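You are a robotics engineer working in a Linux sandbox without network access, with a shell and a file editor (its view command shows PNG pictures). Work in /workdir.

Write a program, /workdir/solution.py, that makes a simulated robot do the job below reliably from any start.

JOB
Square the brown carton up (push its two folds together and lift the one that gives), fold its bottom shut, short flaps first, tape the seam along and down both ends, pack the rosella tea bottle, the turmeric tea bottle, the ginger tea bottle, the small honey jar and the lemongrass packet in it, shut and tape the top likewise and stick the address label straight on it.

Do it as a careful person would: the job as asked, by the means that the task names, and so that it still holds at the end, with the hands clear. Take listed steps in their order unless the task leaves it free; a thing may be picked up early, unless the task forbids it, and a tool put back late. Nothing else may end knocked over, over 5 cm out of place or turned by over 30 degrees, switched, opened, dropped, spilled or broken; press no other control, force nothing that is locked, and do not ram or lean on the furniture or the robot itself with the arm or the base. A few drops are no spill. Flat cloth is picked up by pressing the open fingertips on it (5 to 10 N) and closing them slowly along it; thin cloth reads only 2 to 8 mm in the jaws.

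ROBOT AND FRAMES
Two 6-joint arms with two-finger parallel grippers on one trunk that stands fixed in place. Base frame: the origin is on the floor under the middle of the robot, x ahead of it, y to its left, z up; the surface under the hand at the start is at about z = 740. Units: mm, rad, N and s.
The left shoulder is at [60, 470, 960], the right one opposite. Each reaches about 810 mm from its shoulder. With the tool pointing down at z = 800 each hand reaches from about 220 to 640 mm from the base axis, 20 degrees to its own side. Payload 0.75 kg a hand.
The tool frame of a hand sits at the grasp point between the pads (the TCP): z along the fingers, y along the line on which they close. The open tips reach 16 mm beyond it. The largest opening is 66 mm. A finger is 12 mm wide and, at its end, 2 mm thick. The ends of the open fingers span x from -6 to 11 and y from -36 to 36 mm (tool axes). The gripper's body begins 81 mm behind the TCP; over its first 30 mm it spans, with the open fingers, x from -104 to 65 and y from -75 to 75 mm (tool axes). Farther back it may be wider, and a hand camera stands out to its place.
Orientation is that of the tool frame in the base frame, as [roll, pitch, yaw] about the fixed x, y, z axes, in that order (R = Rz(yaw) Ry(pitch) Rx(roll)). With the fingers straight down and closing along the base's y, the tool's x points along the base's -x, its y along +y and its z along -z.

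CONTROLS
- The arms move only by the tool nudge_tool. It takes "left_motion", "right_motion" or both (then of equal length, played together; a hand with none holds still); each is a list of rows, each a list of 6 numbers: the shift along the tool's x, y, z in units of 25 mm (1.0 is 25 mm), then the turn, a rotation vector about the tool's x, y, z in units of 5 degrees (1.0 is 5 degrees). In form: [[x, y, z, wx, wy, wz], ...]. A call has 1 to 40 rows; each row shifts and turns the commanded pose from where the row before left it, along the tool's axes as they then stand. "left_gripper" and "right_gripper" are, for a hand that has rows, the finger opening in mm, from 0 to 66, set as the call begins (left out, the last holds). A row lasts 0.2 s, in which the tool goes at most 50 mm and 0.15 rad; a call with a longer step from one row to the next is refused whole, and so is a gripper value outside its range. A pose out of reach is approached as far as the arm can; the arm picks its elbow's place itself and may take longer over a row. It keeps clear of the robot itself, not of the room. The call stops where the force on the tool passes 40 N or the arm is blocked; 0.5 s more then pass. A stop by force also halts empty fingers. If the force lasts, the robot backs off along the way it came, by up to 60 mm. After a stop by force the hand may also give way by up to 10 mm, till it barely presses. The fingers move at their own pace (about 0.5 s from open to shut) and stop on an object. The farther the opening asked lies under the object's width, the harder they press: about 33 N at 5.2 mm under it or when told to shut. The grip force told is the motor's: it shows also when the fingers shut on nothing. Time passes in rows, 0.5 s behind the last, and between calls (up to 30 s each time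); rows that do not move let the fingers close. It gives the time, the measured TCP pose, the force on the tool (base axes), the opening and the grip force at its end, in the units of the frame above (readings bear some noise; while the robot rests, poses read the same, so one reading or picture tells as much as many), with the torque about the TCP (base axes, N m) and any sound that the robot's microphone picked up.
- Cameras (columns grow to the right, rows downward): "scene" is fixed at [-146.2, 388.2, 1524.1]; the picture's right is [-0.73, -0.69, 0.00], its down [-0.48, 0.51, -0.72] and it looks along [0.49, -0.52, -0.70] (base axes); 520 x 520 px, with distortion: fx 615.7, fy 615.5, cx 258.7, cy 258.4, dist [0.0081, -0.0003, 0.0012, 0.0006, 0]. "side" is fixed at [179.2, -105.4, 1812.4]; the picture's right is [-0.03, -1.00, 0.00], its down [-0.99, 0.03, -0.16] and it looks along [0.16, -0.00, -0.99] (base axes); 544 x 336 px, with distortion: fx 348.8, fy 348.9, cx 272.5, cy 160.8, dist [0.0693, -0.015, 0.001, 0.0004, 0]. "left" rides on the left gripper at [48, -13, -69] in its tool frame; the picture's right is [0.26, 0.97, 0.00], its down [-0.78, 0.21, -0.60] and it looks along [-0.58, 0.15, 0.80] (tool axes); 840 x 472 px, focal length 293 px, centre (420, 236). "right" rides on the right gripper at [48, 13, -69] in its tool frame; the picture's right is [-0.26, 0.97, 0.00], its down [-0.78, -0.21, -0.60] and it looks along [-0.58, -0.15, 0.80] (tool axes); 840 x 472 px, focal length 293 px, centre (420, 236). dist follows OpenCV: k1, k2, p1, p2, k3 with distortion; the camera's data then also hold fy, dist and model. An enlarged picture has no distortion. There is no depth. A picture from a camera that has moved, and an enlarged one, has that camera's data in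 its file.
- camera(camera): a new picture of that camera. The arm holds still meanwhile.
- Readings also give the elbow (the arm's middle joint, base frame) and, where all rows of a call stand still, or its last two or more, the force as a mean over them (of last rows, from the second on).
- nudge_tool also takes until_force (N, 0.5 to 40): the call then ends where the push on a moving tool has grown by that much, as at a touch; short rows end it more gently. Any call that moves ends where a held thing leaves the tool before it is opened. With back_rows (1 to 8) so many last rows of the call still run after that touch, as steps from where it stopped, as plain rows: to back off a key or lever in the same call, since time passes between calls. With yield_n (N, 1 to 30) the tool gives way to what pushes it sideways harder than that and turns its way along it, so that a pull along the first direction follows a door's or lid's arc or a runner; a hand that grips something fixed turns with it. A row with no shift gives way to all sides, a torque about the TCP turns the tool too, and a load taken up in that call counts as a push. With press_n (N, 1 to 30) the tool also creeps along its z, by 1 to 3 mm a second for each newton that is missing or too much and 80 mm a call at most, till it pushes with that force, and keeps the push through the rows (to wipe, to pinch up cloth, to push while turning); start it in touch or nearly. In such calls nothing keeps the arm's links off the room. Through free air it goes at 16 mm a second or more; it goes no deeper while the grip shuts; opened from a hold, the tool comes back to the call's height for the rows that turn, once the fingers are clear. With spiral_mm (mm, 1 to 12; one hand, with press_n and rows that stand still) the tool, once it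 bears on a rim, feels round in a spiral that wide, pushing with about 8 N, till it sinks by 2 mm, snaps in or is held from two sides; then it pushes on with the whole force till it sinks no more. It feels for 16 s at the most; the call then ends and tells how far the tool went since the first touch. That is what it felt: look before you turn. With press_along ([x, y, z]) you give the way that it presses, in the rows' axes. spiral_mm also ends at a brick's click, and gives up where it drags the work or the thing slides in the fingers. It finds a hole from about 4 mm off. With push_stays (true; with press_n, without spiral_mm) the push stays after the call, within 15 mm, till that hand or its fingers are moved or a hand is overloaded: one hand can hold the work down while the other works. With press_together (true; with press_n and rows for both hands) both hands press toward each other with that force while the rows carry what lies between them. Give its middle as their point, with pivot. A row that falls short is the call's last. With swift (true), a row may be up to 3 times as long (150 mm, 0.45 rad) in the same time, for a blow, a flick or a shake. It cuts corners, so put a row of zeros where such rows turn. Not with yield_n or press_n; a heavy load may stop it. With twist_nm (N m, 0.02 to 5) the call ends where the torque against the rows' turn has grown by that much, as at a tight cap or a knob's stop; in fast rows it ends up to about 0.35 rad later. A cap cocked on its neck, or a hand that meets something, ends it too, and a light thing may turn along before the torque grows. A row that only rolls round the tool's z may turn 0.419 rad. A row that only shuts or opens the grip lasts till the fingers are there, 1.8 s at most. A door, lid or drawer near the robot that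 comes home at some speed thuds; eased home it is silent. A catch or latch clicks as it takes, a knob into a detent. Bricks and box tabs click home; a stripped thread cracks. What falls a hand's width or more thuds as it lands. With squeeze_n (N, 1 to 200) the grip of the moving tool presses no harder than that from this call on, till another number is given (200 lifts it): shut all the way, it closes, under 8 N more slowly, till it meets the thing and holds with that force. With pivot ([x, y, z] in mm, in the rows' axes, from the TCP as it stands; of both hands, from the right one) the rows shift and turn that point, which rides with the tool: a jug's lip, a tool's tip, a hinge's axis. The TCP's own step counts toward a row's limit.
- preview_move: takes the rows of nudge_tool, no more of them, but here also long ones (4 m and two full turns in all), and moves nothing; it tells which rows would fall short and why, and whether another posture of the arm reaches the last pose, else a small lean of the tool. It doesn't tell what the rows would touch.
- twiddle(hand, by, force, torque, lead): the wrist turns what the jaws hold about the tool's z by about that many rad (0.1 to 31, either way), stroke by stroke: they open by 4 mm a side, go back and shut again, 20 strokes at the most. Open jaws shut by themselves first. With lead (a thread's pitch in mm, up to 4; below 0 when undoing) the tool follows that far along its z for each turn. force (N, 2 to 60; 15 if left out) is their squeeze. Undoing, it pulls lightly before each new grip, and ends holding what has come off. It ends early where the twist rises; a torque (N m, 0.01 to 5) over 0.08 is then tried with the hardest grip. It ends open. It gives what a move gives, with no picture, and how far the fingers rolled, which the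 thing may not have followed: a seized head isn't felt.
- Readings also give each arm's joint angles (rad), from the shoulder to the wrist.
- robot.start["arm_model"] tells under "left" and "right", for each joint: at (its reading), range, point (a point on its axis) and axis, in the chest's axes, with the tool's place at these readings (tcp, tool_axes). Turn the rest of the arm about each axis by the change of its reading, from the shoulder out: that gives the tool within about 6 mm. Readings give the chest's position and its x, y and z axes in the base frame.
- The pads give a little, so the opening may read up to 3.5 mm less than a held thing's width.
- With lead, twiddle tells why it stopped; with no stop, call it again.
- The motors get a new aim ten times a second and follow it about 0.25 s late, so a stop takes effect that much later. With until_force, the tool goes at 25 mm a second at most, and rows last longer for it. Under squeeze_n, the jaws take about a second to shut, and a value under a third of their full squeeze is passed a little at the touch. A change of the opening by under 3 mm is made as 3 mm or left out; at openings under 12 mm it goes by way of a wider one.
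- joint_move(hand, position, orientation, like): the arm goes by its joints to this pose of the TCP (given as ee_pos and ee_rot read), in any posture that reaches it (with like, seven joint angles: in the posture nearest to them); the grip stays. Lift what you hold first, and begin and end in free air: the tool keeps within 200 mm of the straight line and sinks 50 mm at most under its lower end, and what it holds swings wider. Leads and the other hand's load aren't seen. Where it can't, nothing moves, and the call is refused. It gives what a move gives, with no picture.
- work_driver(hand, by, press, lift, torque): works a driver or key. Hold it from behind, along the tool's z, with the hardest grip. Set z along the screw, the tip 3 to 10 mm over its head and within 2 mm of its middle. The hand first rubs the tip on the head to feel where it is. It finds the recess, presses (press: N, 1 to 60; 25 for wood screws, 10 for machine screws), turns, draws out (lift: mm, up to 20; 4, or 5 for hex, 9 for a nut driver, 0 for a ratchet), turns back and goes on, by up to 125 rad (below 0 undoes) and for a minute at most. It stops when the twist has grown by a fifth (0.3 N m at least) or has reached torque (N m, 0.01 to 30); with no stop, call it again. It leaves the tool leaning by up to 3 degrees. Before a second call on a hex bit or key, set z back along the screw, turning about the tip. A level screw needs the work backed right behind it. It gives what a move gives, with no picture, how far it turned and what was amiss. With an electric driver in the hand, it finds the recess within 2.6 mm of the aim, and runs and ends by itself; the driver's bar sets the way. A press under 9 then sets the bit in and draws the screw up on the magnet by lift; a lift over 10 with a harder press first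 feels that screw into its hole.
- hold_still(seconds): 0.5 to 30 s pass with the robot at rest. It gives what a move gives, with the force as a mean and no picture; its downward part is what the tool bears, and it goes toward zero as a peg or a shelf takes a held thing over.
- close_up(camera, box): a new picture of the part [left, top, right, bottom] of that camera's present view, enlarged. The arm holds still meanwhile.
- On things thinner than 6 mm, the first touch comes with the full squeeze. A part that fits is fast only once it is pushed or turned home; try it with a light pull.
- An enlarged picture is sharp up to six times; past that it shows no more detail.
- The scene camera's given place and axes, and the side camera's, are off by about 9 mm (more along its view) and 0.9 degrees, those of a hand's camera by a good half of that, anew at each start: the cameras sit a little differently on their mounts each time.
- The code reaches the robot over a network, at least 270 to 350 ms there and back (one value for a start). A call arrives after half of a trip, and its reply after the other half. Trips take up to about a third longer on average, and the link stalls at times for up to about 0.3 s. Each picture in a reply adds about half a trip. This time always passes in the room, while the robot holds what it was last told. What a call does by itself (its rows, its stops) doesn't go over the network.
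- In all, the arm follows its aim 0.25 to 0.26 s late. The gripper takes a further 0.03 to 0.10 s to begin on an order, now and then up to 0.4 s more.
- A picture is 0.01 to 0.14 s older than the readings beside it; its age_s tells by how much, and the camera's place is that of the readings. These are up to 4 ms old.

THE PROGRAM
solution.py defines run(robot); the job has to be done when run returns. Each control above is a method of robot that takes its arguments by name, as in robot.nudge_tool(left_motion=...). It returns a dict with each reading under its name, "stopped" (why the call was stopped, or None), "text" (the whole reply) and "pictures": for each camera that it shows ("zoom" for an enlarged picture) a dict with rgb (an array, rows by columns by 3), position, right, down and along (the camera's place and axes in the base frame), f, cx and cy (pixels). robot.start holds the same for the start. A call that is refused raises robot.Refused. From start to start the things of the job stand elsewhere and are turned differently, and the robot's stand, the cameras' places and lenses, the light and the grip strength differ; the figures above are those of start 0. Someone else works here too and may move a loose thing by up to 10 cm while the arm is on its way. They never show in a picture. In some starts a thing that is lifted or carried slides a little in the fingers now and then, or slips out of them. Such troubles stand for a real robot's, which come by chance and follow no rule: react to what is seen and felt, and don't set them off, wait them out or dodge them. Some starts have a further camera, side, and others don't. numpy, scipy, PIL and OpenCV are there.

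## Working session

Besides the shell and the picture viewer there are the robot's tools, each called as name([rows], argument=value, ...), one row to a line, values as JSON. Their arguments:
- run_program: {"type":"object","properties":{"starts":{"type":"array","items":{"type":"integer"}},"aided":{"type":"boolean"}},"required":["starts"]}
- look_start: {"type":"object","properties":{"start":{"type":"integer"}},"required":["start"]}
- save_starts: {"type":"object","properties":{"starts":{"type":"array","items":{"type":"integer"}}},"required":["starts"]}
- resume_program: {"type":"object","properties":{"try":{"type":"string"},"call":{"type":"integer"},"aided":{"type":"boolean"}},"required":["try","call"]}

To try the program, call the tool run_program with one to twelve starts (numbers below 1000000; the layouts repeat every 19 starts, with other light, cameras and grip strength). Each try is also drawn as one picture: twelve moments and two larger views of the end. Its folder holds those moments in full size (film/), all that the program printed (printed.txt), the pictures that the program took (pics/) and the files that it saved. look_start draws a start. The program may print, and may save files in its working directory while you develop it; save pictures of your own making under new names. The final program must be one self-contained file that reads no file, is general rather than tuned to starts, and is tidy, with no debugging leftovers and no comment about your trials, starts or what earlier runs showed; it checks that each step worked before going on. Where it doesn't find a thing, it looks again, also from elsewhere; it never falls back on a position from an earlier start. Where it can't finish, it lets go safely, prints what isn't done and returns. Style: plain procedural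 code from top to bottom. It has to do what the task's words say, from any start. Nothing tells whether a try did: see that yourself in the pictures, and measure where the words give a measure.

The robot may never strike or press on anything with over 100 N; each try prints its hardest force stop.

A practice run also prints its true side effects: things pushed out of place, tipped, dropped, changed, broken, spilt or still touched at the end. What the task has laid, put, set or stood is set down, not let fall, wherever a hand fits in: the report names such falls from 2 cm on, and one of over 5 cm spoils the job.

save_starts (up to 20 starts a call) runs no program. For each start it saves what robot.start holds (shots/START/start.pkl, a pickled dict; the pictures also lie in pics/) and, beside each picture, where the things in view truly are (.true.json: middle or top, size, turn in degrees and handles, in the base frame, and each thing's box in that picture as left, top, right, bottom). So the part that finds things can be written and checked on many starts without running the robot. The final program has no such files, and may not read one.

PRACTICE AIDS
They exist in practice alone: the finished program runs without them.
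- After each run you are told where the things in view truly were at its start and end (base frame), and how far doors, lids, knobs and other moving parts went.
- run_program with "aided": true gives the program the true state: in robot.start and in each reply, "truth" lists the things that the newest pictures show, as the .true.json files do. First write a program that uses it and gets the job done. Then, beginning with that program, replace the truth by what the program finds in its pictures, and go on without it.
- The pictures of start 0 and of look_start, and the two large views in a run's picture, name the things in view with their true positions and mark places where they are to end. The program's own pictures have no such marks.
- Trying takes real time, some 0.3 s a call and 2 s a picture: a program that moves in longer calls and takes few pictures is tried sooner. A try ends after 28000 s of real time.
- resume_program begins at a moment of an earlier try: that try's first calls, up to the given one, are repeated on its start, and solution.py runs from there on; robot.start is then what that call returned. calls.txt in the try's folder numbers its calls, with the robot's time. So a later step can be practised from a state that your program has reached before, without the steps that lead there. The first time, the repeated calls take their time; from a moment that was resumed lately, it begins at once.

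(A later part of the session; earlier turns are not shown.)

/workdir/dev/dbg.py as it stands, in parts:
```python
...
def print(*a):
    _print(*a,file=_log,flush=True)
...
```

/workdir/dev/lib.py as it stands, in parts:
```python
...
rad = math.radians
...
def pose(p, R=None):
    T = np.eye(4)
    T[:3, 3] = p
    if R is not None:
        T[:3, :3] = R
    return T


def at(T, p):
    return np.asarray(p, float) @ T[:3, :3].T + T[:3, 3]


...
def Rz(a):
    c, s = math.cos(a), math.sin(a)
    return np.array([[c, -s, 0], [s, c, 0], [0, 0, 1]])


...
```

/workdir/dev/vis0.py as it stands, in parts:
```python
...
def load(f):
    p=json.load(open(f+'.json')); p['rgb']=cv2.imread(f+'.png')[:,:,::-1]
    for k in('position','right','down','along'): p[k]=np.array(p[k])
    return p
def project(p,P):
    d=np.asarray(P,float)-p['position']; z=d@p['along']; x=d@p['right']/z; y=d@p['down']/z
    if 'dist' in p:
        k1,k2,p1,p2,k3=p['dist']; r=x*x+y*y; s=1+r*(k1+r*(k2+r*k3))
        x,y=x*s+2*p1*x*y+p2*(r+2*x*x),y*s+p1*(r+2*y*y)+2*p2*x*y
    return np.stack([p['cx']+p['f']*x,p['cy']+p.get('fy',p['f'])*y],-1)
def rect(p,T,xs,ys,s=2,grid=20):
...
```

```bash
cd /workdir/dev; ./log | sed 's/ w=[^]]*]//g; s/ g=[0-9.]*//g; s/ [bflr][bt]=-*0//g' | cut -c1-300
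```

```text
== t=13.6 | l p=[362.7 53.7 754.4] e=[-0.3 0.8 8.9] F=[-7.5 10.9 16.2] | r p=[360.9 -357.7 758.1] e=[-2.1 -0.6 -0.2] F=[1.3 0.1 0.2]
hover t=14.8 | r p=[358. -358.2 764.] e=[-5. -3.1 -4.2] F=[1.3 -0.7 -6.]
hover t=15.8 | r p=[357.2 -355.7 764.7] e=[-5.8 -2.6 -4.2] F=[1.8 0. -5.1]
rin t=18.0 | l p=[362.7 53.7 754.4] e=[-0.3 0.8 8.9] F=[-8.8 11.7 17.2] | r p=[359.1 -311.2 769.5] e=[-3.9 -3.1 0.6] F=[-3.9 -2.6 2.8]
 C=[365.0, -64.0, 743.0] yaw=-92.0 tilt=0 bw=178 lw=2
up t=20.1 | l p=[362.7 53.7 754.4] e=[-0.3 0.8 8.9] F=[-8.2 10.5 16.7] | r p=[356.3 -311.2 774.6] e=[-6.7 -3.1 -6.3] F=[0.6 0. -5.9]
 C=[365.0, -64.0, 742.0] yaw=-92.0 tilt=0 bw=178 lw=2 rw=2
press t=23.7 | l p=[362.7 53.6 754.4] e=[-0.3 0.7 8.9] F=[-8.6 11. 16.6] | r p=[359.7 -231.7 779.8] e=[-3.3 76.4 -1.1] F=[-5.1 -2.8 2.4]
 C=[365.0, -64.0, 742.0] yaw=-92.0 tilt=0 bw=178 lw=2 rw=2
== t=37.3 | l p=[359. 19.6 754.2] e=[-2. 2.7 8.7] F=[-7.2 11.5 19.7] | r p=[357.3 -391. 775.5] e=[-3.7 2.1 0.] F=[1. 0.6 -4.1]
hover t=38.6 | r p=[355.9 -390.8 784.9] e=[-5.1 0.3 -2.6] F=[1. -0.4 -5.5]
hover t=39.7 | r p=[355. -388.3 784.8] e=[-6. 0.8 -1.3] F=[-0.3 -0.4 -4.5]
hover t=40.8 | r p=[355.8 -386.6 785.1] e=[-5.2 0.5 0.3] F=[-1.2 -1.1 -0.7]
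hover t=41.8 | r p=[356.1 -385. 785.1] e=[-4.9 0.1 1.9] F=[-2.8 -1.2 0.1]
rin t=43.9 | l p=[359. 19.6 754.2] e=[-2. 2.7 8.7] F=[-8.1 11.7 20.] | r p=[356.2 -341. 787.1] e=[-4.8 -0.9 3.9] F=[-4.9 -2.2 3.3]
 C=[361.0, -111.0, 742.0] yaw=-90.0 tilt=0 bw=178 lw=2 rw=2
up t=45.8 | l p=[359. 19.6 754.2] e=[-2. 2.7 8.7] F=[-9.5 13.2 18.8] | r p=[354.7 -341.3 793.1] e=[-6.3 -1.2 -2.1] F=[0.2 0.2 -5.]
 C=[361.0, -111.0, 742.0] yaw=-90.0 tilt=0 bw=178 lw=2
press t=49.5 | l p=[359. 19.6 754.2] e=[-2. 2.7 8.7] F=[-9.1 12.6 20.3] | r p=[356.6 -261.9 798.7] e=[-4.4 78.2 3.5] F=[-3.5 -2.5 2.4]
 C=[361.0, -111.0, 742.0] yaw=-90.0 tilt=0 bw=178 lw=2
== t=63.5 | l p=[361.1 20.1 754.3] e=[0.1 3.2 8.8] F=[-8.3 11.4 23.6] | r p=[358.4 -390.6 760.9] e=[-2.6 2.5 -0.2] F=[-0.9 1. -4.6]
hover t=64.6 | r p=[356.9 -389.3 765.5] e=[-4.1 1.8 -3.1] F=[-0.2 -0.1 -5.3]
rin t=66.7 | l p=[361.2 20.1 754.3] e=[0.2 3.2 8.8] F=[-8.3 13.3 24.4] | r p=[358.8 -357.2 769.] e=[-2.2 -11.1 0.4] F=[-1.1 -8.7 2.1]
 C=[364.0, -97.0, 742.0] yaw=-92.0 tilt=0 bw=178 lw=2
up t=68.5 | l p=[361.2 20.1 754.3] e=[0.2 3.2 8.8] F=[-7.6 12.3 25.4] | r p=[354.7 -345.7 777.1] e=[-6.3 0.4 -3.5] F=[-0.1 0. -5.8]
 C=[364.0, -97.0, 742.0] yaw=-92.0 tilt=0 bw=178 lw=2 rw=2
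press t=72.2 | l p=[361.2 20. 754.3] e=[0.2 3.1 8.8] F=[-7.8 12.5 25.5] | r p=[357.2 -267. 783.] e=[-3.8 79.1 2.4] F=[-4.4 -2.1 2.3]
 C=[364.0, -97.0, 742.0] yaw=-92.0 tilt=0 bw=178 lw=2 rw=2
```

```bash
cd /workdir; ls; ls dev; cat dev/lib.py
```

```text
__pycache__
dev
pics
runs
shots
solution.py
start0
build.sh
dbg.py
e1.py
e2.py
lib.py
log
mont.py
tail.py
vis0.py
import math
import numpy as np
import cv2
from scipy.spatial.transform import Rotation as Rot

TABLE = 740.0
X, Y, Z = np.eye(3)
rad = math.radians
deg = math.degrees
G = {"cmd": {}, "now": None, "robot": None}
SHOULDER = {"left": np.array([60.0, 470.0, 960.0]), "right": np.array([60.0, -470.0, 960.0])}


class Trouble(Exception):
    pass


def unit(v):
    v = np.asarray(v, float)
    return v / np.linalg.norm(v)


def rotv(axis, angle):
    return Rot.from_rotvec(unit(axis) * angle).as_matrix()


def pose(p, R=None):
    T = np.eye(4)
    T[:3, 3] = p
    if R is not None:
        T[:3, :3] = R
    return T


def at(T, p):
    return np.asarray(p, float) @ T[:3, :3].T + T[:3, 3]


def inv(T):
    return pose(-T[:3, :3].T @ T[:3, 3], T[:3, :3].T)


def shifted(T, d):
    return pose(T[:3, 3] + np.asarray(d, float), T[:3, :3])


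def axes(z, x):
    """Tool axes with the fingers along z and the camera's side toward x."""
    z = unit(z)
    x = unit(np.asarray(x, float) - np.dot(x, z) * z)
    return np.column_stack([x, np.cross(z, x), z])


def down(heading, lean=0.0):
    """Fingers down, the back of the hand toward heading, the tips leaning that way."""
    h = np.array([math.cos(heading), math.sin(heading), 0.0])
    return axes(-Z * math.cos(lean) + h * math.sin(lean), -h * math.cos(lean) - Z * math.sin(lean))


def blend(A, B, t):
    w = Rot.from_matrix(A[:3, :3].T @ B[:3, :3]).as_rotvec()
    return pose(A[:3, 3] + t * (B[:3, 3] - A[:3, 3]), A[:3, :3] @ Rot.from_rotvec(w * t).as_matrix())


def turn_between(A, B):
    return Rot.from_matrix(A[:3, :3].T @ B[:3, :3]).magnitude()


def Rx(a):
    c, s = math.cos(a), math.sin(a)
    return np.array([[1, 0, 0], [0, c, -s], [0, s, c]])


def Ry(a):
    c, s = math.cos(a), math.sin(a)
    return np.array([[c, 0, s], [0, 1, 0], [-s, 0, c]])


def Rz(a):
    c, s = math.cos(a), math.sin(a)
    return np.array([[c, -s, 0], [s, c, 0], [0, 0, 1]])


UPPER, FORE, HAND, BEND = 305.9, 300.0, 199.7, 0.1974
LIMITS = np.array([[-3.054, 3.054], [-1.815, 1.221], [0.2, 3.106], [-3.054, 3.054], [-1.832, 2.199], [-3.054, 3.054]])
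TOOL = np.array([[0, 0, 1], [0, 1, 0], [-1, 0, 0]], float)


def fk(hand, q):
    """Tool pose, elbow and wrist for the six joint angles."""
    s = -1 if hand == "left" else 1
    R = Rz(s * q[0])
    elbow = SHOULDER[hand] + R @ Ry(q[1] + BEND) @ Z * UPPER
    R = R @ Ry(q[1] + q[2] - math.pi / 2)
    wrist = elbow + R @ X * FORE
    R = R @ Rx(s * q[3]) @ Ry(q[4]) @ Rx(s * q[5])
    return pose(wrist + R @ X * HAND, R @ TOOL), elbow, wrist


def ik(hand, T, flip=False):
    """Joint angles (elbow up) for a tool pose, or None where the wrist cannot get there."""
    s = -1 if hand == "left" else 1
    w = T[:3, 3] - T[:3, 2] * HAND - SHOULDER[hand]
    d = np.linalg.norm(w)
    if not 60 < d < UPPER + FORE:
        return None
    heading = math.atan2(w[1], w[0])
    up = math.atan2(math.hypot(w[0], w[1]), w[2]) - math.acos((UPPER ** 2 + d * d - FORE ** 2) / (2 * UPPER * d))
    q1 = up - BEND
    q2 = math.pi - math.acos((UPPER ** 2 + FORE ** 2 - d * d) / (2 * UPPER * FORE)) + BEND
    M = (Rz(heading) @ Ry(q1 + q2 - math.pi / 2)).T @ T[:3, :3] @ TOOL.T
    k = -1 if flip else 1
    q4 = k * math.acos(np.clip(M[0, 0], -1, 1))
    q3 = math.atan2(k * M[1, 0], -k * M[2, 0])
    q5 = math.atan2(k * M[0, 1], k * M[0, 2])
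    return np.array([s * heading, q1, q2, s * q3, q4, s * q5])


def follow(hand, poses, q, margin=0.02):
    """The joints along a path from q on, or None if it leaves their range or makes the wrist jump."""
    out = []
    for T in poses:
        options = [a for a in (ik(hand, T), ik(hand, T, True)) if a is not None]
        if not options:
            return None
        new = min(options, key=lambda a: np.abs(a - q).sum())
        if np.abs(new - q).max() > 1.2 or (new < LIMITS[:, 0] + margin).any() or (new > LIMITS[:, 1] - margin).any():
            G["why"] = (len(out), q.round(2).tolist(), new.round(2).tolist())
            return None
        q = new
        out.append(q)
    return np.array(out)


def joints(hand):
    return np.delete(np.array(G["now"][hand + "_joint angles"]), 2)


def tool(hand):
    now = G["now"]
    return pose(now[hand + "_ee_pos"], Rot.from_euler("xyz", now[hand + "_ee_rot"]).as_matrix())


def force(hand):
    return np.array(G["now"][hand + "_contact_force"])


def gap(hand):
    return G["now"][hand + "_finger_gap"]


def call(name, **args):
    reply = getattr(G["robot"], name)(**args)
    if "left_ee_pos" in reply:
        G["now"] = reply
    G["last"] = reply
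    return reply


def path(start, goals, step, turn):
    """Poses a row apart from start through the goals."""
    out = []
    for goal in goals:
        n = max(1, math.ceil(np.linalg.norm(goal[:3, 3] - start[:3, 3]) / step), math.ceil(turn_between(start, goal) / turn))
        out += [blend(start, goal, (i + 1) / n) for i in range(n)]
        start = goal
    return out


def rows(start, poses):
    out = []
    for T in poses:
        D = inv(start) @ T
        out.append([float(v) for v in np.r_[D[:3, 3] / 25, Rot.from_matrix(D[:3, :3]).as_rotvec() / rad(5)]])
        start = T
    return out


def nearest_on(poses, T):
    """The pose on a path that lies nearest to T."""
    fine = [blend(a, b, t) for a, b in zip(poses, poses[1:]) for t in np.linspace(0, 1, 11)]
    return min(fine, key=lambda P: np.linalg.norm(P[:3, 3] - T[:3, 3]) + 100 * turn_between(P, T))


def move(left=None, right=None, step=25.0, turn=0.12, grip=None, rest=0, **options):
    """Straight moves through the given poses; two hands' lists are played side by side."""
    goals = {h: g if isinstance(g, list) else [g] for h, g in (("left", left), ("right", right)) if g is not None}
    legs = max(len(g) for g in goals.values())
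    poses = {h: [] for h in goals}
    for i in range(legs):
        ends = {h: (poses[h][-1] if poses[h] else G["cmd"][h], g[min(i, len(g) - 1)]) for h, g in goals.items()}
        n = max(len(path(a, [b], step, turn)) for a, b in ends.values())
        for h, (a, b) in ends.items():
            poses[h] += [blend(a, b, (k + 1) / n) for k in range(n)]
    for h in poses:
        poses[h] += [poses[h][-1]] * rest
        if follow(h, poses[h], joints(h)) is None:
            raise Trouble(f"the {h} hand cannot reach {np.round(poses[h][-1][:3, 3])}")
    for i in range(0, len(next(iter(poses.values()))), 40):
        args = dict(options)
        for h in poses:
            args[h + "_motion"] = rows(G["cmd"][h], poses[h][i:i + 40])
            if grip is not None and (not isinstance(grip, dict) or h in grip):
                args[h + "_gripper"] = float(grip[h] if isinstance(grip, dict) else grip)
        reply = call("nudge_tool", **args)
        reply["stopped"] = reply["stopped"] or next((k for k in reply if "out of reach" in k), None)
        for h in poses:
            sent = [G["cmd"][h]] + poses[h][i:i + 40]
            G["cmd"][h] = nearest_on(sent, tool(h)) if reply["stopped"] else sent[-1]
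        if "now the measured one" in (reply["stopped"] or ""):
            G["cmd"] = {h: tool(h) for h in SHOULDER}
        if reply["stopped"]:
            return reply["stopped"]
    return None


def mv(hand, goal, **options):
    return move(**{hand: goal}, **options)


def arc(hand, goal):
    """Poses from the present command to the goal with the joints turning evenly."""
    a, b = ik(hand, G["cmd"][hand]), ik(hand, goal)
    if a is None or b is None:
        raise Trouble(f"the {hand} hand cannot reach {np.round(goal[:3, 3])}")
    n = max(1, math.ceil(np.abs(b - a).max() / 0.1))
    return [fk(hand, a + (b - a) * (i + 1) / n)[0] for i in range(n)]


def travel(left=None, right=None, **options):
    goals = {h: arc(h, g) for h, g in (("left", left), ("right", right)) if g is not None}
    return move(**goals, step=45, turn=0.14, **options)


def swing(hand, T, flip=False):
    q = ik(hand, T, flip)
    call("joint_move", hand=hand, position=[float(v) for v in T[:3, 3]],
         orientation=[float(v) for v in Rot.from_matrix(T[:3, :3]).as_euler("xyz")],
         like=[float(v) for v in np.insert(q, 2, 0)])
    G["cmd"][hand] = T


def begin(robot):
    G["robot"] = robot
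    G["now"] = G["last"] = robot.start
    if "left_ee_pos" not in robot.start:
        call("hold_still", seconds=0.5)
    for h in SHOULDER:
        G["cmd"][h] = tool(h)
```

```bash
cd /workdir/dev; cat dbg.py; cat tail.py; cat build.sh; cat log; cat mont.py; cat vis0.py; cat e2.py
```

```text
_log=open("log.txt","w")
_print=print
def print(*a):
    _print(*a,file=_log,flush=True)
import time, pickle, json
np.set_printoptions(precision=1, suppress=True, linewidth=200)
def snap(name, cam="scene", box=None):
    r = call("close_up", camera=cam, box=box) if box else call("camera", camera=cam)
    p = r["pictures"]["zoom" if box else cam]
    cv2.imwrite(name + ".png", p["rgb"][:, :, ::-1])
    json.dump(dict({k: (v.tolist() if hasattr(v, "tolist") else v) for k, v in p.items() if k != "rgb"}, truth=r.get("truth"), now={k: v for k, v in G["now"].items() if k.startswith(("left", "right"))}), open(name + ".json", "w"))
    return p
def truth(name=None):
    d = {t["name"]: t for t in G["last"].get("truth", [])}
    return d if name is None else d.get(name)
def st(tag="", hands=("left", "right")):
    s = f"{tag} t={G['now']['time_s']}"
    for h in hands:
        T = tool(h); C = G["cmd"][h]
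        s += f" | {h[0]} p={T[:3,3]} e={T[:3,3]-C[:3,3]} w={np.degrees(Rot.from_matrix(T[:3,:3]@C[:3,:3].T).as_rotvec())} F={force(h)} g={gap(h)}"
    if G["now"]["stopped"]: s += " STOP " + str(G["now"]["stopped"])[:150].replace("the force on the tool changed by as much as was asked; the commanded pose now lies on the row's line, as far along as the tool got","touch")
    extra=[k for k in G["now"] if not k.startswith(("left_","right_","chest","left joints","right joints","stop")) and k not in("stopped","text","time_s","truth","pictures","arm_model")]
    for k in extra: s+=f" <{k}: {G['now'][k]}>"
    print(s)
def cs(tag=""):
    d = truth(); s = tag
    c = d.get("brown carton")
    if c: s += f" C={c['centre']} yaw={c['yaw']} tilt={c['tilt']}"
    for n, t in sorted(d.items()):
        if "now" in t:
            w = n.split()[2:]
            s += " " + w[0][0] + w[1][0] + f"={t['now']:.0f}"
    print(s)

def handview(name, hand, cam="scene", r=130, back=90):
    zoom(name, at(tool(hand), [0, 0, -back]), r, cam)
def zoom(name, P, r=200, cam="scene"):
    c = CAMS.get(cam) or snap("tmp", cam)
    if cam in ("scene", "side"): CAMS[cam] = c
    d = np.asarray(P) - c["position"]; z = d @ c["along"]
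    u = c["cx"] + c["f"] * (d @ c["right"]) / z; v = c["cy"] + c["f"] * (d @ c["down"]) / z
    H, W = c["rgb"].shape[:2]; k = min(c["f"] * r / z, H / 2); kw = k * W / H
    u = np.clip(u, kw, W - kw); v = np.clip(v, k, H - k)
    return snap(name, cam, [int(u - kw), int(v - k), int(u + kw), int(v + k)])
CAMS = {}
REC = []
_call = call
def call(name, **args):
    if REC: REC[-1]["cmd"] = {h: T.copy() for h, T in G["cmd"].items()}
    r = _call(name, **args)
    REC.append({"name": name, "args": args, "reply": {k: v for k, v in r.items() if k not in ("pictures", "text")}})
    return r

_run = run
def run(robot):
    try:
        _run(robot)
    except Exception:
        import traceback
        print(traceback.format_exc(), G.get("why")); _print("EXC", traceback.format_exc()[-300:])
    if REC: REC[-1]["cmd"] = G["cmd"]
    pickle.dump(REC, open("rec.pkl", "wb"))
#!/bin/sh
# usage: build.sh exp.py  -> solution.py
cd /workdir/dev; cat lib.py dbg.py "$@" tail.py > ../solution.py; python3 -m py_compile ../solution.py
#!/bin/sh
d=$(ls -d /workdir/runs/* | sort -t/ -k4 -n | tail -1); [ -n "$1" ] && d=$(ls -d /workdir/runs/$(printf %03d $1)_*); cat $d/log.txt | sed 's/  */ /g; s/\[ /[/g; s/ \]/]/g'
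#!/usr/bin/env python3
"""mont.py [-c cols] [-w width] [-r run] names... -> /tmp/a.png ; name[:l,t,r,b]"""
import sys,glob,cv2,numpy as np,argparse,os
ap=argparse.ArgumentParser(); ap.add_argument('-c',type=int,default=3); ap.add_argument('-w',type=int,default=500); ap.add_argument('-r',default=None); ap.add_argument('-o',default='/tmp/a.png'); ap.add_argument('n',nargs='*')
a=ap.parse_args()
runs=sorted(glob.glob('/workdir/runs/*'),key=lambda p:int(os.path.basename(p).split('_')[0]))
d=runs[-1] if a.r is None else [r for r in runs if int(os.path.basename(r).split('_')[0])==int(a.r)][0]
ims=[]
for n in a.n or ['*']:
    n,_,box=n.partition(':')
    for f in sorted(glob.glob(n if n.startswith('/') else f'{d}/{n}.png')):
        if f.endswith('film.png') and n=='*': continue
        im=cv2.imread(f)
        if box:
            l,t,r,b=map(int,box.split(',')); im=im[t:b,l:r]
        im=cv2.resize(im,(a.w,round(im.shape[0]*a.w/im.shape[1])),interpolation=cv2.INTER_AREA if im.shape[1]>a.w else cv2.INTER_CUBIC)
        cv2.putText(im,os.path.basename(f)[:-4],(4,18),0,.6,(255,255,0),2); ims.append(im)
rows=[]
for i in range(0,len(ims),a.c):
    r=ims[i:i+a.c]; h=max(x.shape[0] for x in r)
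    r=[np.pad(x,((0,h-x.shape[0]),(0,0),(0,0))) for x in r]+[np.zeros((h,a.w,3),np.uint8)]*(min(a.c,len(ims))-len(r))
    rows.append(np.hstack(r))
cv2.imwrite(a.o,np.vstack(rows)); print(d,len(ims))
import json,numpy as np,cv2,sys
from lib import *
def load(f):
    p=json.load(open(f+'.json')); p['rgb']=cv2.imread(f+'.png')[:,:,::-1]
    for k in('position','right','down','along'): p[k]=np.array(p[k])
    return p
def project(p,P):
    d=np.asarray(P,float)-p['position']; z=d@p['along']; x=d@p['right']/z; y=d@p['down']/z
    if 'dist' in p:
        k1,k2,p1,p2,k3=p['dist']; r=x*x+y*y; s=1+r*(k1+r*(k2+r*k3))
        x,y=x*s+2*p1*x*y+p2*(r+2*x*x),y*s+p1*(r+2*y*y)+2*p2*x*y
    return np.stack([p['cx']+p['f']*x,p['cy']+p.get('fy',p['f'])*y],-1)
def rect(p,T,xs,ys,s=2,grid=20):
    x,y=np.meshgrid(np.arange(xs[0],xs[1],1/s),np.arange(ys[1],ys[0],-1/s))
    uv=project(p,at(T,np.stack([x,y,0*x],-1))).astype(np.float32)
    im=cv2.remap(np.ascontiguousarray(p['rgb']),uv[...,0],uv[...,1],cv2.INTER_CUBIC)
    if grid:
        o=im.copy()
        for g in range(int(np.ceil(xs[0]/grid))*grid,int(xs[1]),grid):
            u=int((g-xs[0])*s); cv2.line(o,(u,0),(u,9999),(255,255,255),1); cv2.putText(im,str(g),(u+1,10),0,.33,(0,0,0)) ; cv2.putText(o,str(g),(u+1,10),0,.33,(0,0,0))
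        for g in range(int(np.ceil(ys[0]/grid))*grid,int(ys[1]),grid):
            v=int((ys[1]-g)*s); cv2.line(o,(0,v),(9999,v),(255,255,255),1); cv2.putText(im,str(g),(1,v-1),0,.33,(0,0,0)); cv2.putText(o,str(g),(1,v-1),0,.33,(0,0,0))
        im=cv2.addWeighted(im,.7,o,.3,0)
    return im
def lw():
    return truth('brown carton left wall')['now']
def run(robot):
    begin(robot)
    RL=down(rad(-90),rad(14)); RR=down(rad(90),rad(15))
    def tip(p,z,R): return pose(np.r_[p[:2],z]-16*R[:,2],R)
    first=True
    for hover in (6.5,8,5):
        c=truth('brown carton'); C=pose(c['centre'],Rz(rad(c['yaw'])))
        a=at(C,[-110-14,0,0]); b=at(C,[260+18,0,0])
        if first: travel(left=tip(a,860,RL),right=tip(b,860,RR),grip=50); first=False
        swing('left',tip(a,770,RL)); swing('right',tip(b,770,RR))
        mv('right',shifted(G['cmd']['right'],[0,0,-40]),step=4,until_force=4); z0=tool('right')[2,3]
        mv('left',shifted(G['cmd']['left'],[0,0,-40]),step=6); st('==')
        for i in range(4):
            e=z0+hover-tool('right')[2,3]
            if abs(e)<.6: break
            mv('right',shifted(G['cmd']['right'],[0,2,e*(1 if i else 1.5)]),step=8); st('hover',['right'])
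        mv('right',shifted(G['cmd']['right'],[0,45,0]),step=8); st('rin'); cs()
        snap(f'r{hover}','right',[300,120,540,255]); 
        mv('right',shifted(G['cmd']['right'],[0,0,12]),step=8); st('up'); cs()
        if lw()>5: break
        r=call('nudge_tool',right_motion=[[0]*6]*14,press_n=28,press_along=[-1,0,.27],push_stays=True); st(f'press'); cs()
        if lw()>5: break
        G['cmd']['right']=shifted(tool('right'),[0,50,0])
        move(right=shifted(G['cmd']['right'],[0,-20,-14]),step=8)
        move(right=shifted(G['cmd']['right'],[0,-60,0]),step=8)
        move(right=shifted(G['cmd']['right'],[0,0,30]),left=shifted(G['cmd']['left'],[0,-30,5]),step=8)
        move(left=shifted(G['cmd']['left'],[0,10,30]))
    snap('s')
```

View /workdir/start0/pics/000_scene.png

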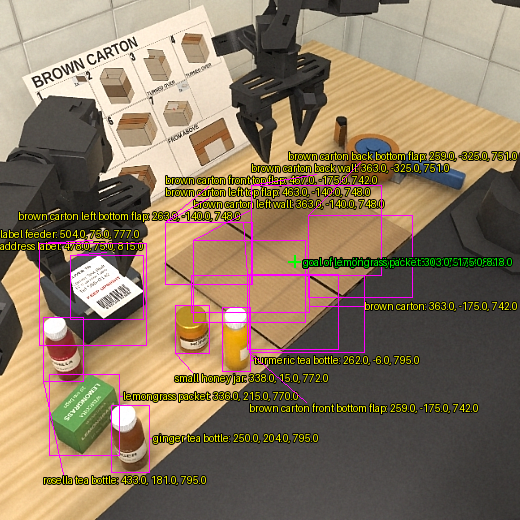

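```bash
cd /workdir; ls runs; ls runs/013*; ls shots/14 shots/14/pics; python3 -c "
import json
d=json.load(open('shots/14/pics/000_side.true.json'))
for t in (d if isinstance(d,list) else d.get('things',d)): print(t)
"
```

```text
002_start1
003_start1
004_start3
005_start14
006_start14
007_start14
008_start14
009_start14
010_start14
011_start14
012_start14
013_start14
calls.txt
film
film.png
log.txt
pics
printed.txt
r5.json
r5.png
r6.5.json
r6.5.png
r8.json
r8.png
rec.pkl
s.json
s.png
solution.py
shots/14:
pics
start.pkl

shots/14/pics:
000_left.json
000_left.png
000_left.true.json
000_right.json
000_right.png
000_right.true.json
000_scene.json
000_scene.png
000_scene.true.json
000_side.json
000_side.png
000_side.true.json
{'name': 'brown carton', 'centre': [363.0, -75.0, 742.0], 'size': [220.0, 131.0, 4.0], 'yaw': -90.0, 'tilt': 0, 'foot_top_z': [740.0, 743.0]}
{'name': 'rosella tea bottle', 'centre': [421.0, 278.0, 795.0], 'size': [39.0, 39.0, 111.0], 'yaw': 113.0, 'tilt': 0, 'foot_top_z': [740.0, 851.0], 'box': [183, 52, 205, 85]}
{'name': 'brown carton inside', 'top': [303.0, -75.0, 818.0], 'size': [208.0, 138.0], 'yaw': -90.0}
{'name': 'turmeric tea bottle', 'centre': [247.0, 180.0, 795.0], 'size': [39.0, 39.0, 111.0], 'yaw': -92.0, 'tilt': 0, 'foot_top_z': [740.0, 851.0], 'box': [168, 135, 192, 163]}
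{'name': 'ginger tea bottle', 'centre': [251.0, 255.0, 795.0], 'size': [39.0, 39.0, 111.0], 'yaw': -106.0, 'tilt': 0, 'foot_top_z': [740.0, 851.0], 'box': [142, 115, 169, 143]}
{'name': 'small honey jar', 'centre': [316.0, 140.0, 772.0], 'size': [50.0, 50.0, 64.0], 'yaw': 88.0, 'tilt': 0, 'foot_top_z': [740.0, 804.0], 'box': [202, 125, 225, 152]}
{'name': 'lemongrass packet', 'centre': [334.0, 259.0, 770.0], 'size': [80.0, 45.0, 60.0], 'yaw': 87.0, 'tilt': 0, 'foot_top_z': [740.0, 800.0], 'box': [157, 83, 199, 125]}
{'name': 'address label', 'centre': [478.0, 175.0, 815.0], 'size': [76.0, 114.0, 0.0], 'yaw': -90.0, 'tilt': 0, 'foot_top_z': [814.0, 816.0], 'box': [214, 44, 270, 98]}
{'name': 'brown carton left wall', 'centre': [363.0, -40.0, 748.0], 'moves': 'turns', 'axis': [-1.0, 0.0, 0.0], 'pivot': [363.0, -115.0, 749.0], 'now': 2.0, 'shut_open': [90.0, 0.0], 'box': [246, 141, 305, 209]}
{'name': 'brown carton left bottom flap', 'centre': [263.0, -40.0, 748.0], 'handles': [[233.0, -64.0, 749.0]], 'moves': 'turns', 'axis': [0.0, -1.0, 0.03], 'pivot': [301.0, -40.0, 748.0], 'now': 0.0, 'shut_open': [90.0, 0.0], 'box': [228, 173, 297, 234]}
{'name': 'brown carton front bottom flap', 'centre': [259.0, -75.0, 742.0], 'handles': [[229.0, -39.0, 742.0]], 'moves': 'turns', 'axis': [0.0, 1.0, 0.0], 'pivot': [297.0, -75.0, 742.0], 'now': 0.0, 'shut_open': [90.0, 0.0], 'box': [227, 199, 300, 254]}
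{'name': 'brown carton left top flap', 'centre': [463.0, -40.0, 748.0], 'handles': [[493.0, -40.0, 748.0]], 'moves': 'turns', 'axis': [0.0, 1.0, -0.03], 'pivot': [425.0, -40.0, 748.0], 'now': 0.0, 'shut_open': [90.0, 0.0], 'box': [314, 119, 345, 164]}
{'name': 'brown carton front top flap', 'centre': [467.0, -75.0, 742.0], 'handles': [[497.0, -75.0, 742.0]], 'moves': 'turns', 'axis': [0.0, -1.0, 0.0], 'pivot': [429.0, -75.0, 742.0], 'now': 0.0, 'shut_open': [90.0, 0.0], 'box': [314, 119, 348, 165]}
{'name': 'brown carton back wall', 'centre': [363.0, -225.0, 751.0], 'moves': 'turns', 'axis': [-1.0, 0.0, 0.0], 'pivot': [363.0, -335.0, 749.0], 'now': 178.0, 'shut_open': [90.0, 0.0], 'box': [297, 165, 409, 267]}
{'name': 'brown carton back bottom flap', 'centre': [259.0, -225.0, 751.0], 'handles': [[229.0, -261.0, 751.0]], 'moves': 'turns', 'axis': [0.0, -1.0, 0.0], 'pivot': [297.0, -225.0, 751.0], 'now': 0.0, 'shut_open': [90.0, 0.0], 'box': [279, 211, 334, 276]}
{'name': 'brown carton back top flap', 'centre': [467.0, -225.0, 751.0], 'handles': [[497.0, -225.0, 751.0]], 'moves': 'turns', 'axis': [0.0, 1.0, 0.0], 'pivot': [429.0, -225.0, 751.0], 'now': 0.0, 'shut_open': [90.0, 0.0], 'box': [331, 141, 426, 220]}
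```

```bash
cd /workdir/dev; cat > lay.py <<'E'
import json,glob,numpy as np,cv2
from lib import *
from vis0 import *
def things(s):
    d={}
    for f in glob.glob(f'/workdir/shots/{s}/pics/*.true.json'):
        j=json.load(open(f))
        for t in (j if isinstance(j,list) else j.get('things',j)): d[t['name']]=t
    return d
if __name__=='__main__':
  ims=[]
  k=0.33
  for s in range(19):
    d=things(s)
    p=load(f'/workdir/shots/{s}/pics/000_side')
    # top-down, x up, y left
    T=pose([0,0,740],Rz(rad(-90)))
    im=rect(p,T,(-420,760),(100,860),k,0).copy()
    def px(P): return (int((-P[1]+420)*k),int((860-P[0])*k))
    def box(c,yaw,x0,x1,y0,y1,col):
        C=pose(c,Rz(rad(yaw))); cv2.polylines(im,[np.array([px(at(C,[x,y,0])) for x,y in((x0,y0),(x1,y0),(x1,y1),(x0,y1))])],True,col,1)
    for n,t in d.items():
        if n=='brown carton': box(t['centre'],t['yaw'],-110,260,-140,140,(255,255,0))
        elif 'carton' in n or 'size' not in t or 'centre' not in t: continue
        else: box(t['centre'],t['yaw'],-t['size'][0]/2,t['size'][0]/2,-t['size'][1]/2,t['size'][1]/2,(0,255,255) if 'gun' in n or 'label' in n else (255,0,255))
    cv2.putText(im,str(s),(3,14),0,.55,(255,0,0),2)
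    ims.append(im)
  ims.append(ims[0]*0)
  cv2.imwrite('/tmp/a.png',np.vstack([np.hstack(ims[i:i+4]) for i in range(0,20,4)])[:,:,::-1])
E
python3 lay.py
```

```text
(no output)
```

View /tmp/a.png

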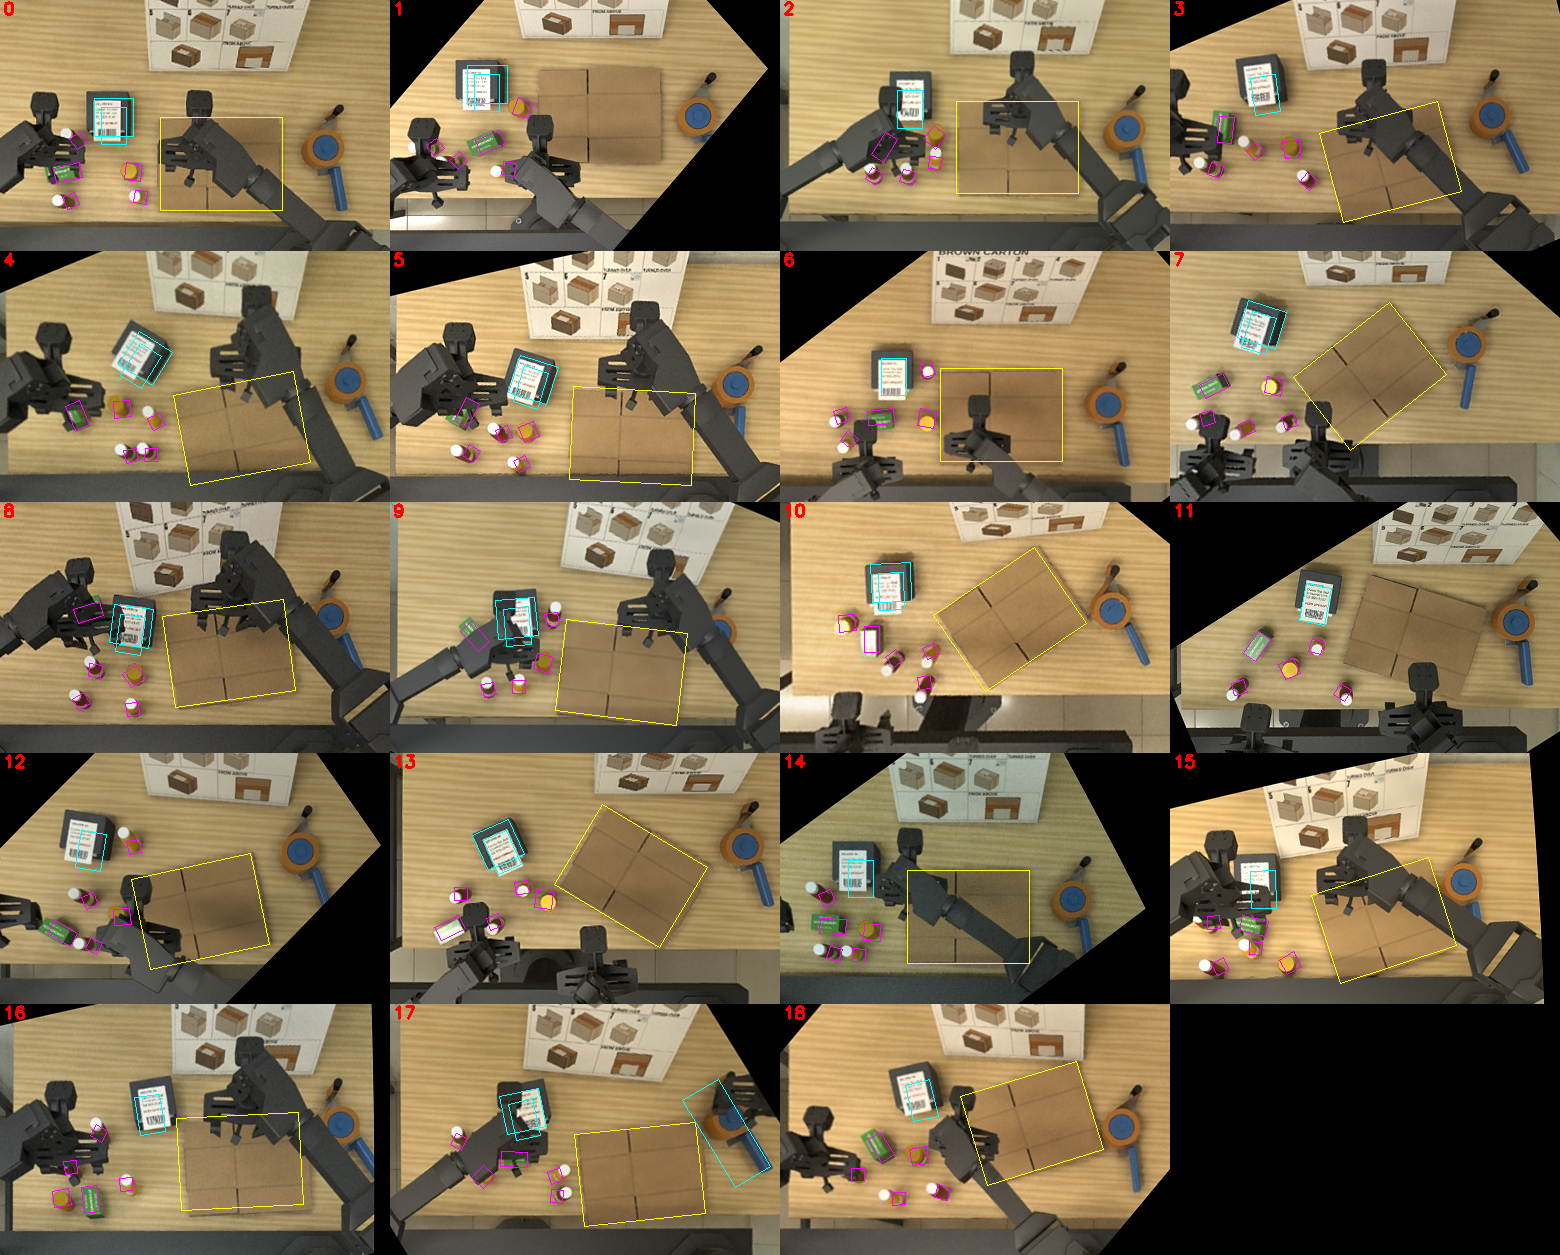

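```bash
cd /workdir/dev; cat > plat.py <<'E'
from lay import *
ims=[]
for s,c in ((0,'scene'),(7,'scene'),(10,'scene'),(13,'scene'),(7,'side'),(13,'side'),(11,'scene'),(1,'scene')):
    p=load(f'/workdir/shots/{s}/pics/000_{c}'); im=p['rgb'].copy()
    print(s,c,p['position'].round())
    for (x,z),col in (((175,740),(255,0,0)),((150,790),(0,255,0)),((130,830),(0,255,255))):
        uv=project(p,np.array([[x,y,z] for y in range(-600,601,40)]))
        for u in uv:
            if abs(u).max()<2000: cv2.circle(im,tuple(int(v) for v in u),1,col,-1)
    im=cv2.resize(im,(480,int(480*im.shape[0]/im.shape[1]))); ims.append(np.pad(im,((0,480-im.shape[0]),(0,0),(0,0))))
cv2.imwrite('/tmp/a.png',np.vstack([np.hstack(ims[:4]),np.hstack(ims[4:])])[:,:,::-1])
E
python3 plat.py
```

```text
0 scene [-146.  388. 1524.]
7 scene [ 214. -662. 1572.]
10 scene [ 398. -731. 1633.]
13 scene [ 287. -914. 1447.]
7 side [ 551. -197. 1819.]
13 side [ 538. -105. 1876.]
11 scene [ 119. -837. 1505.]
1 scene [ 330. -791. 1425.]
```

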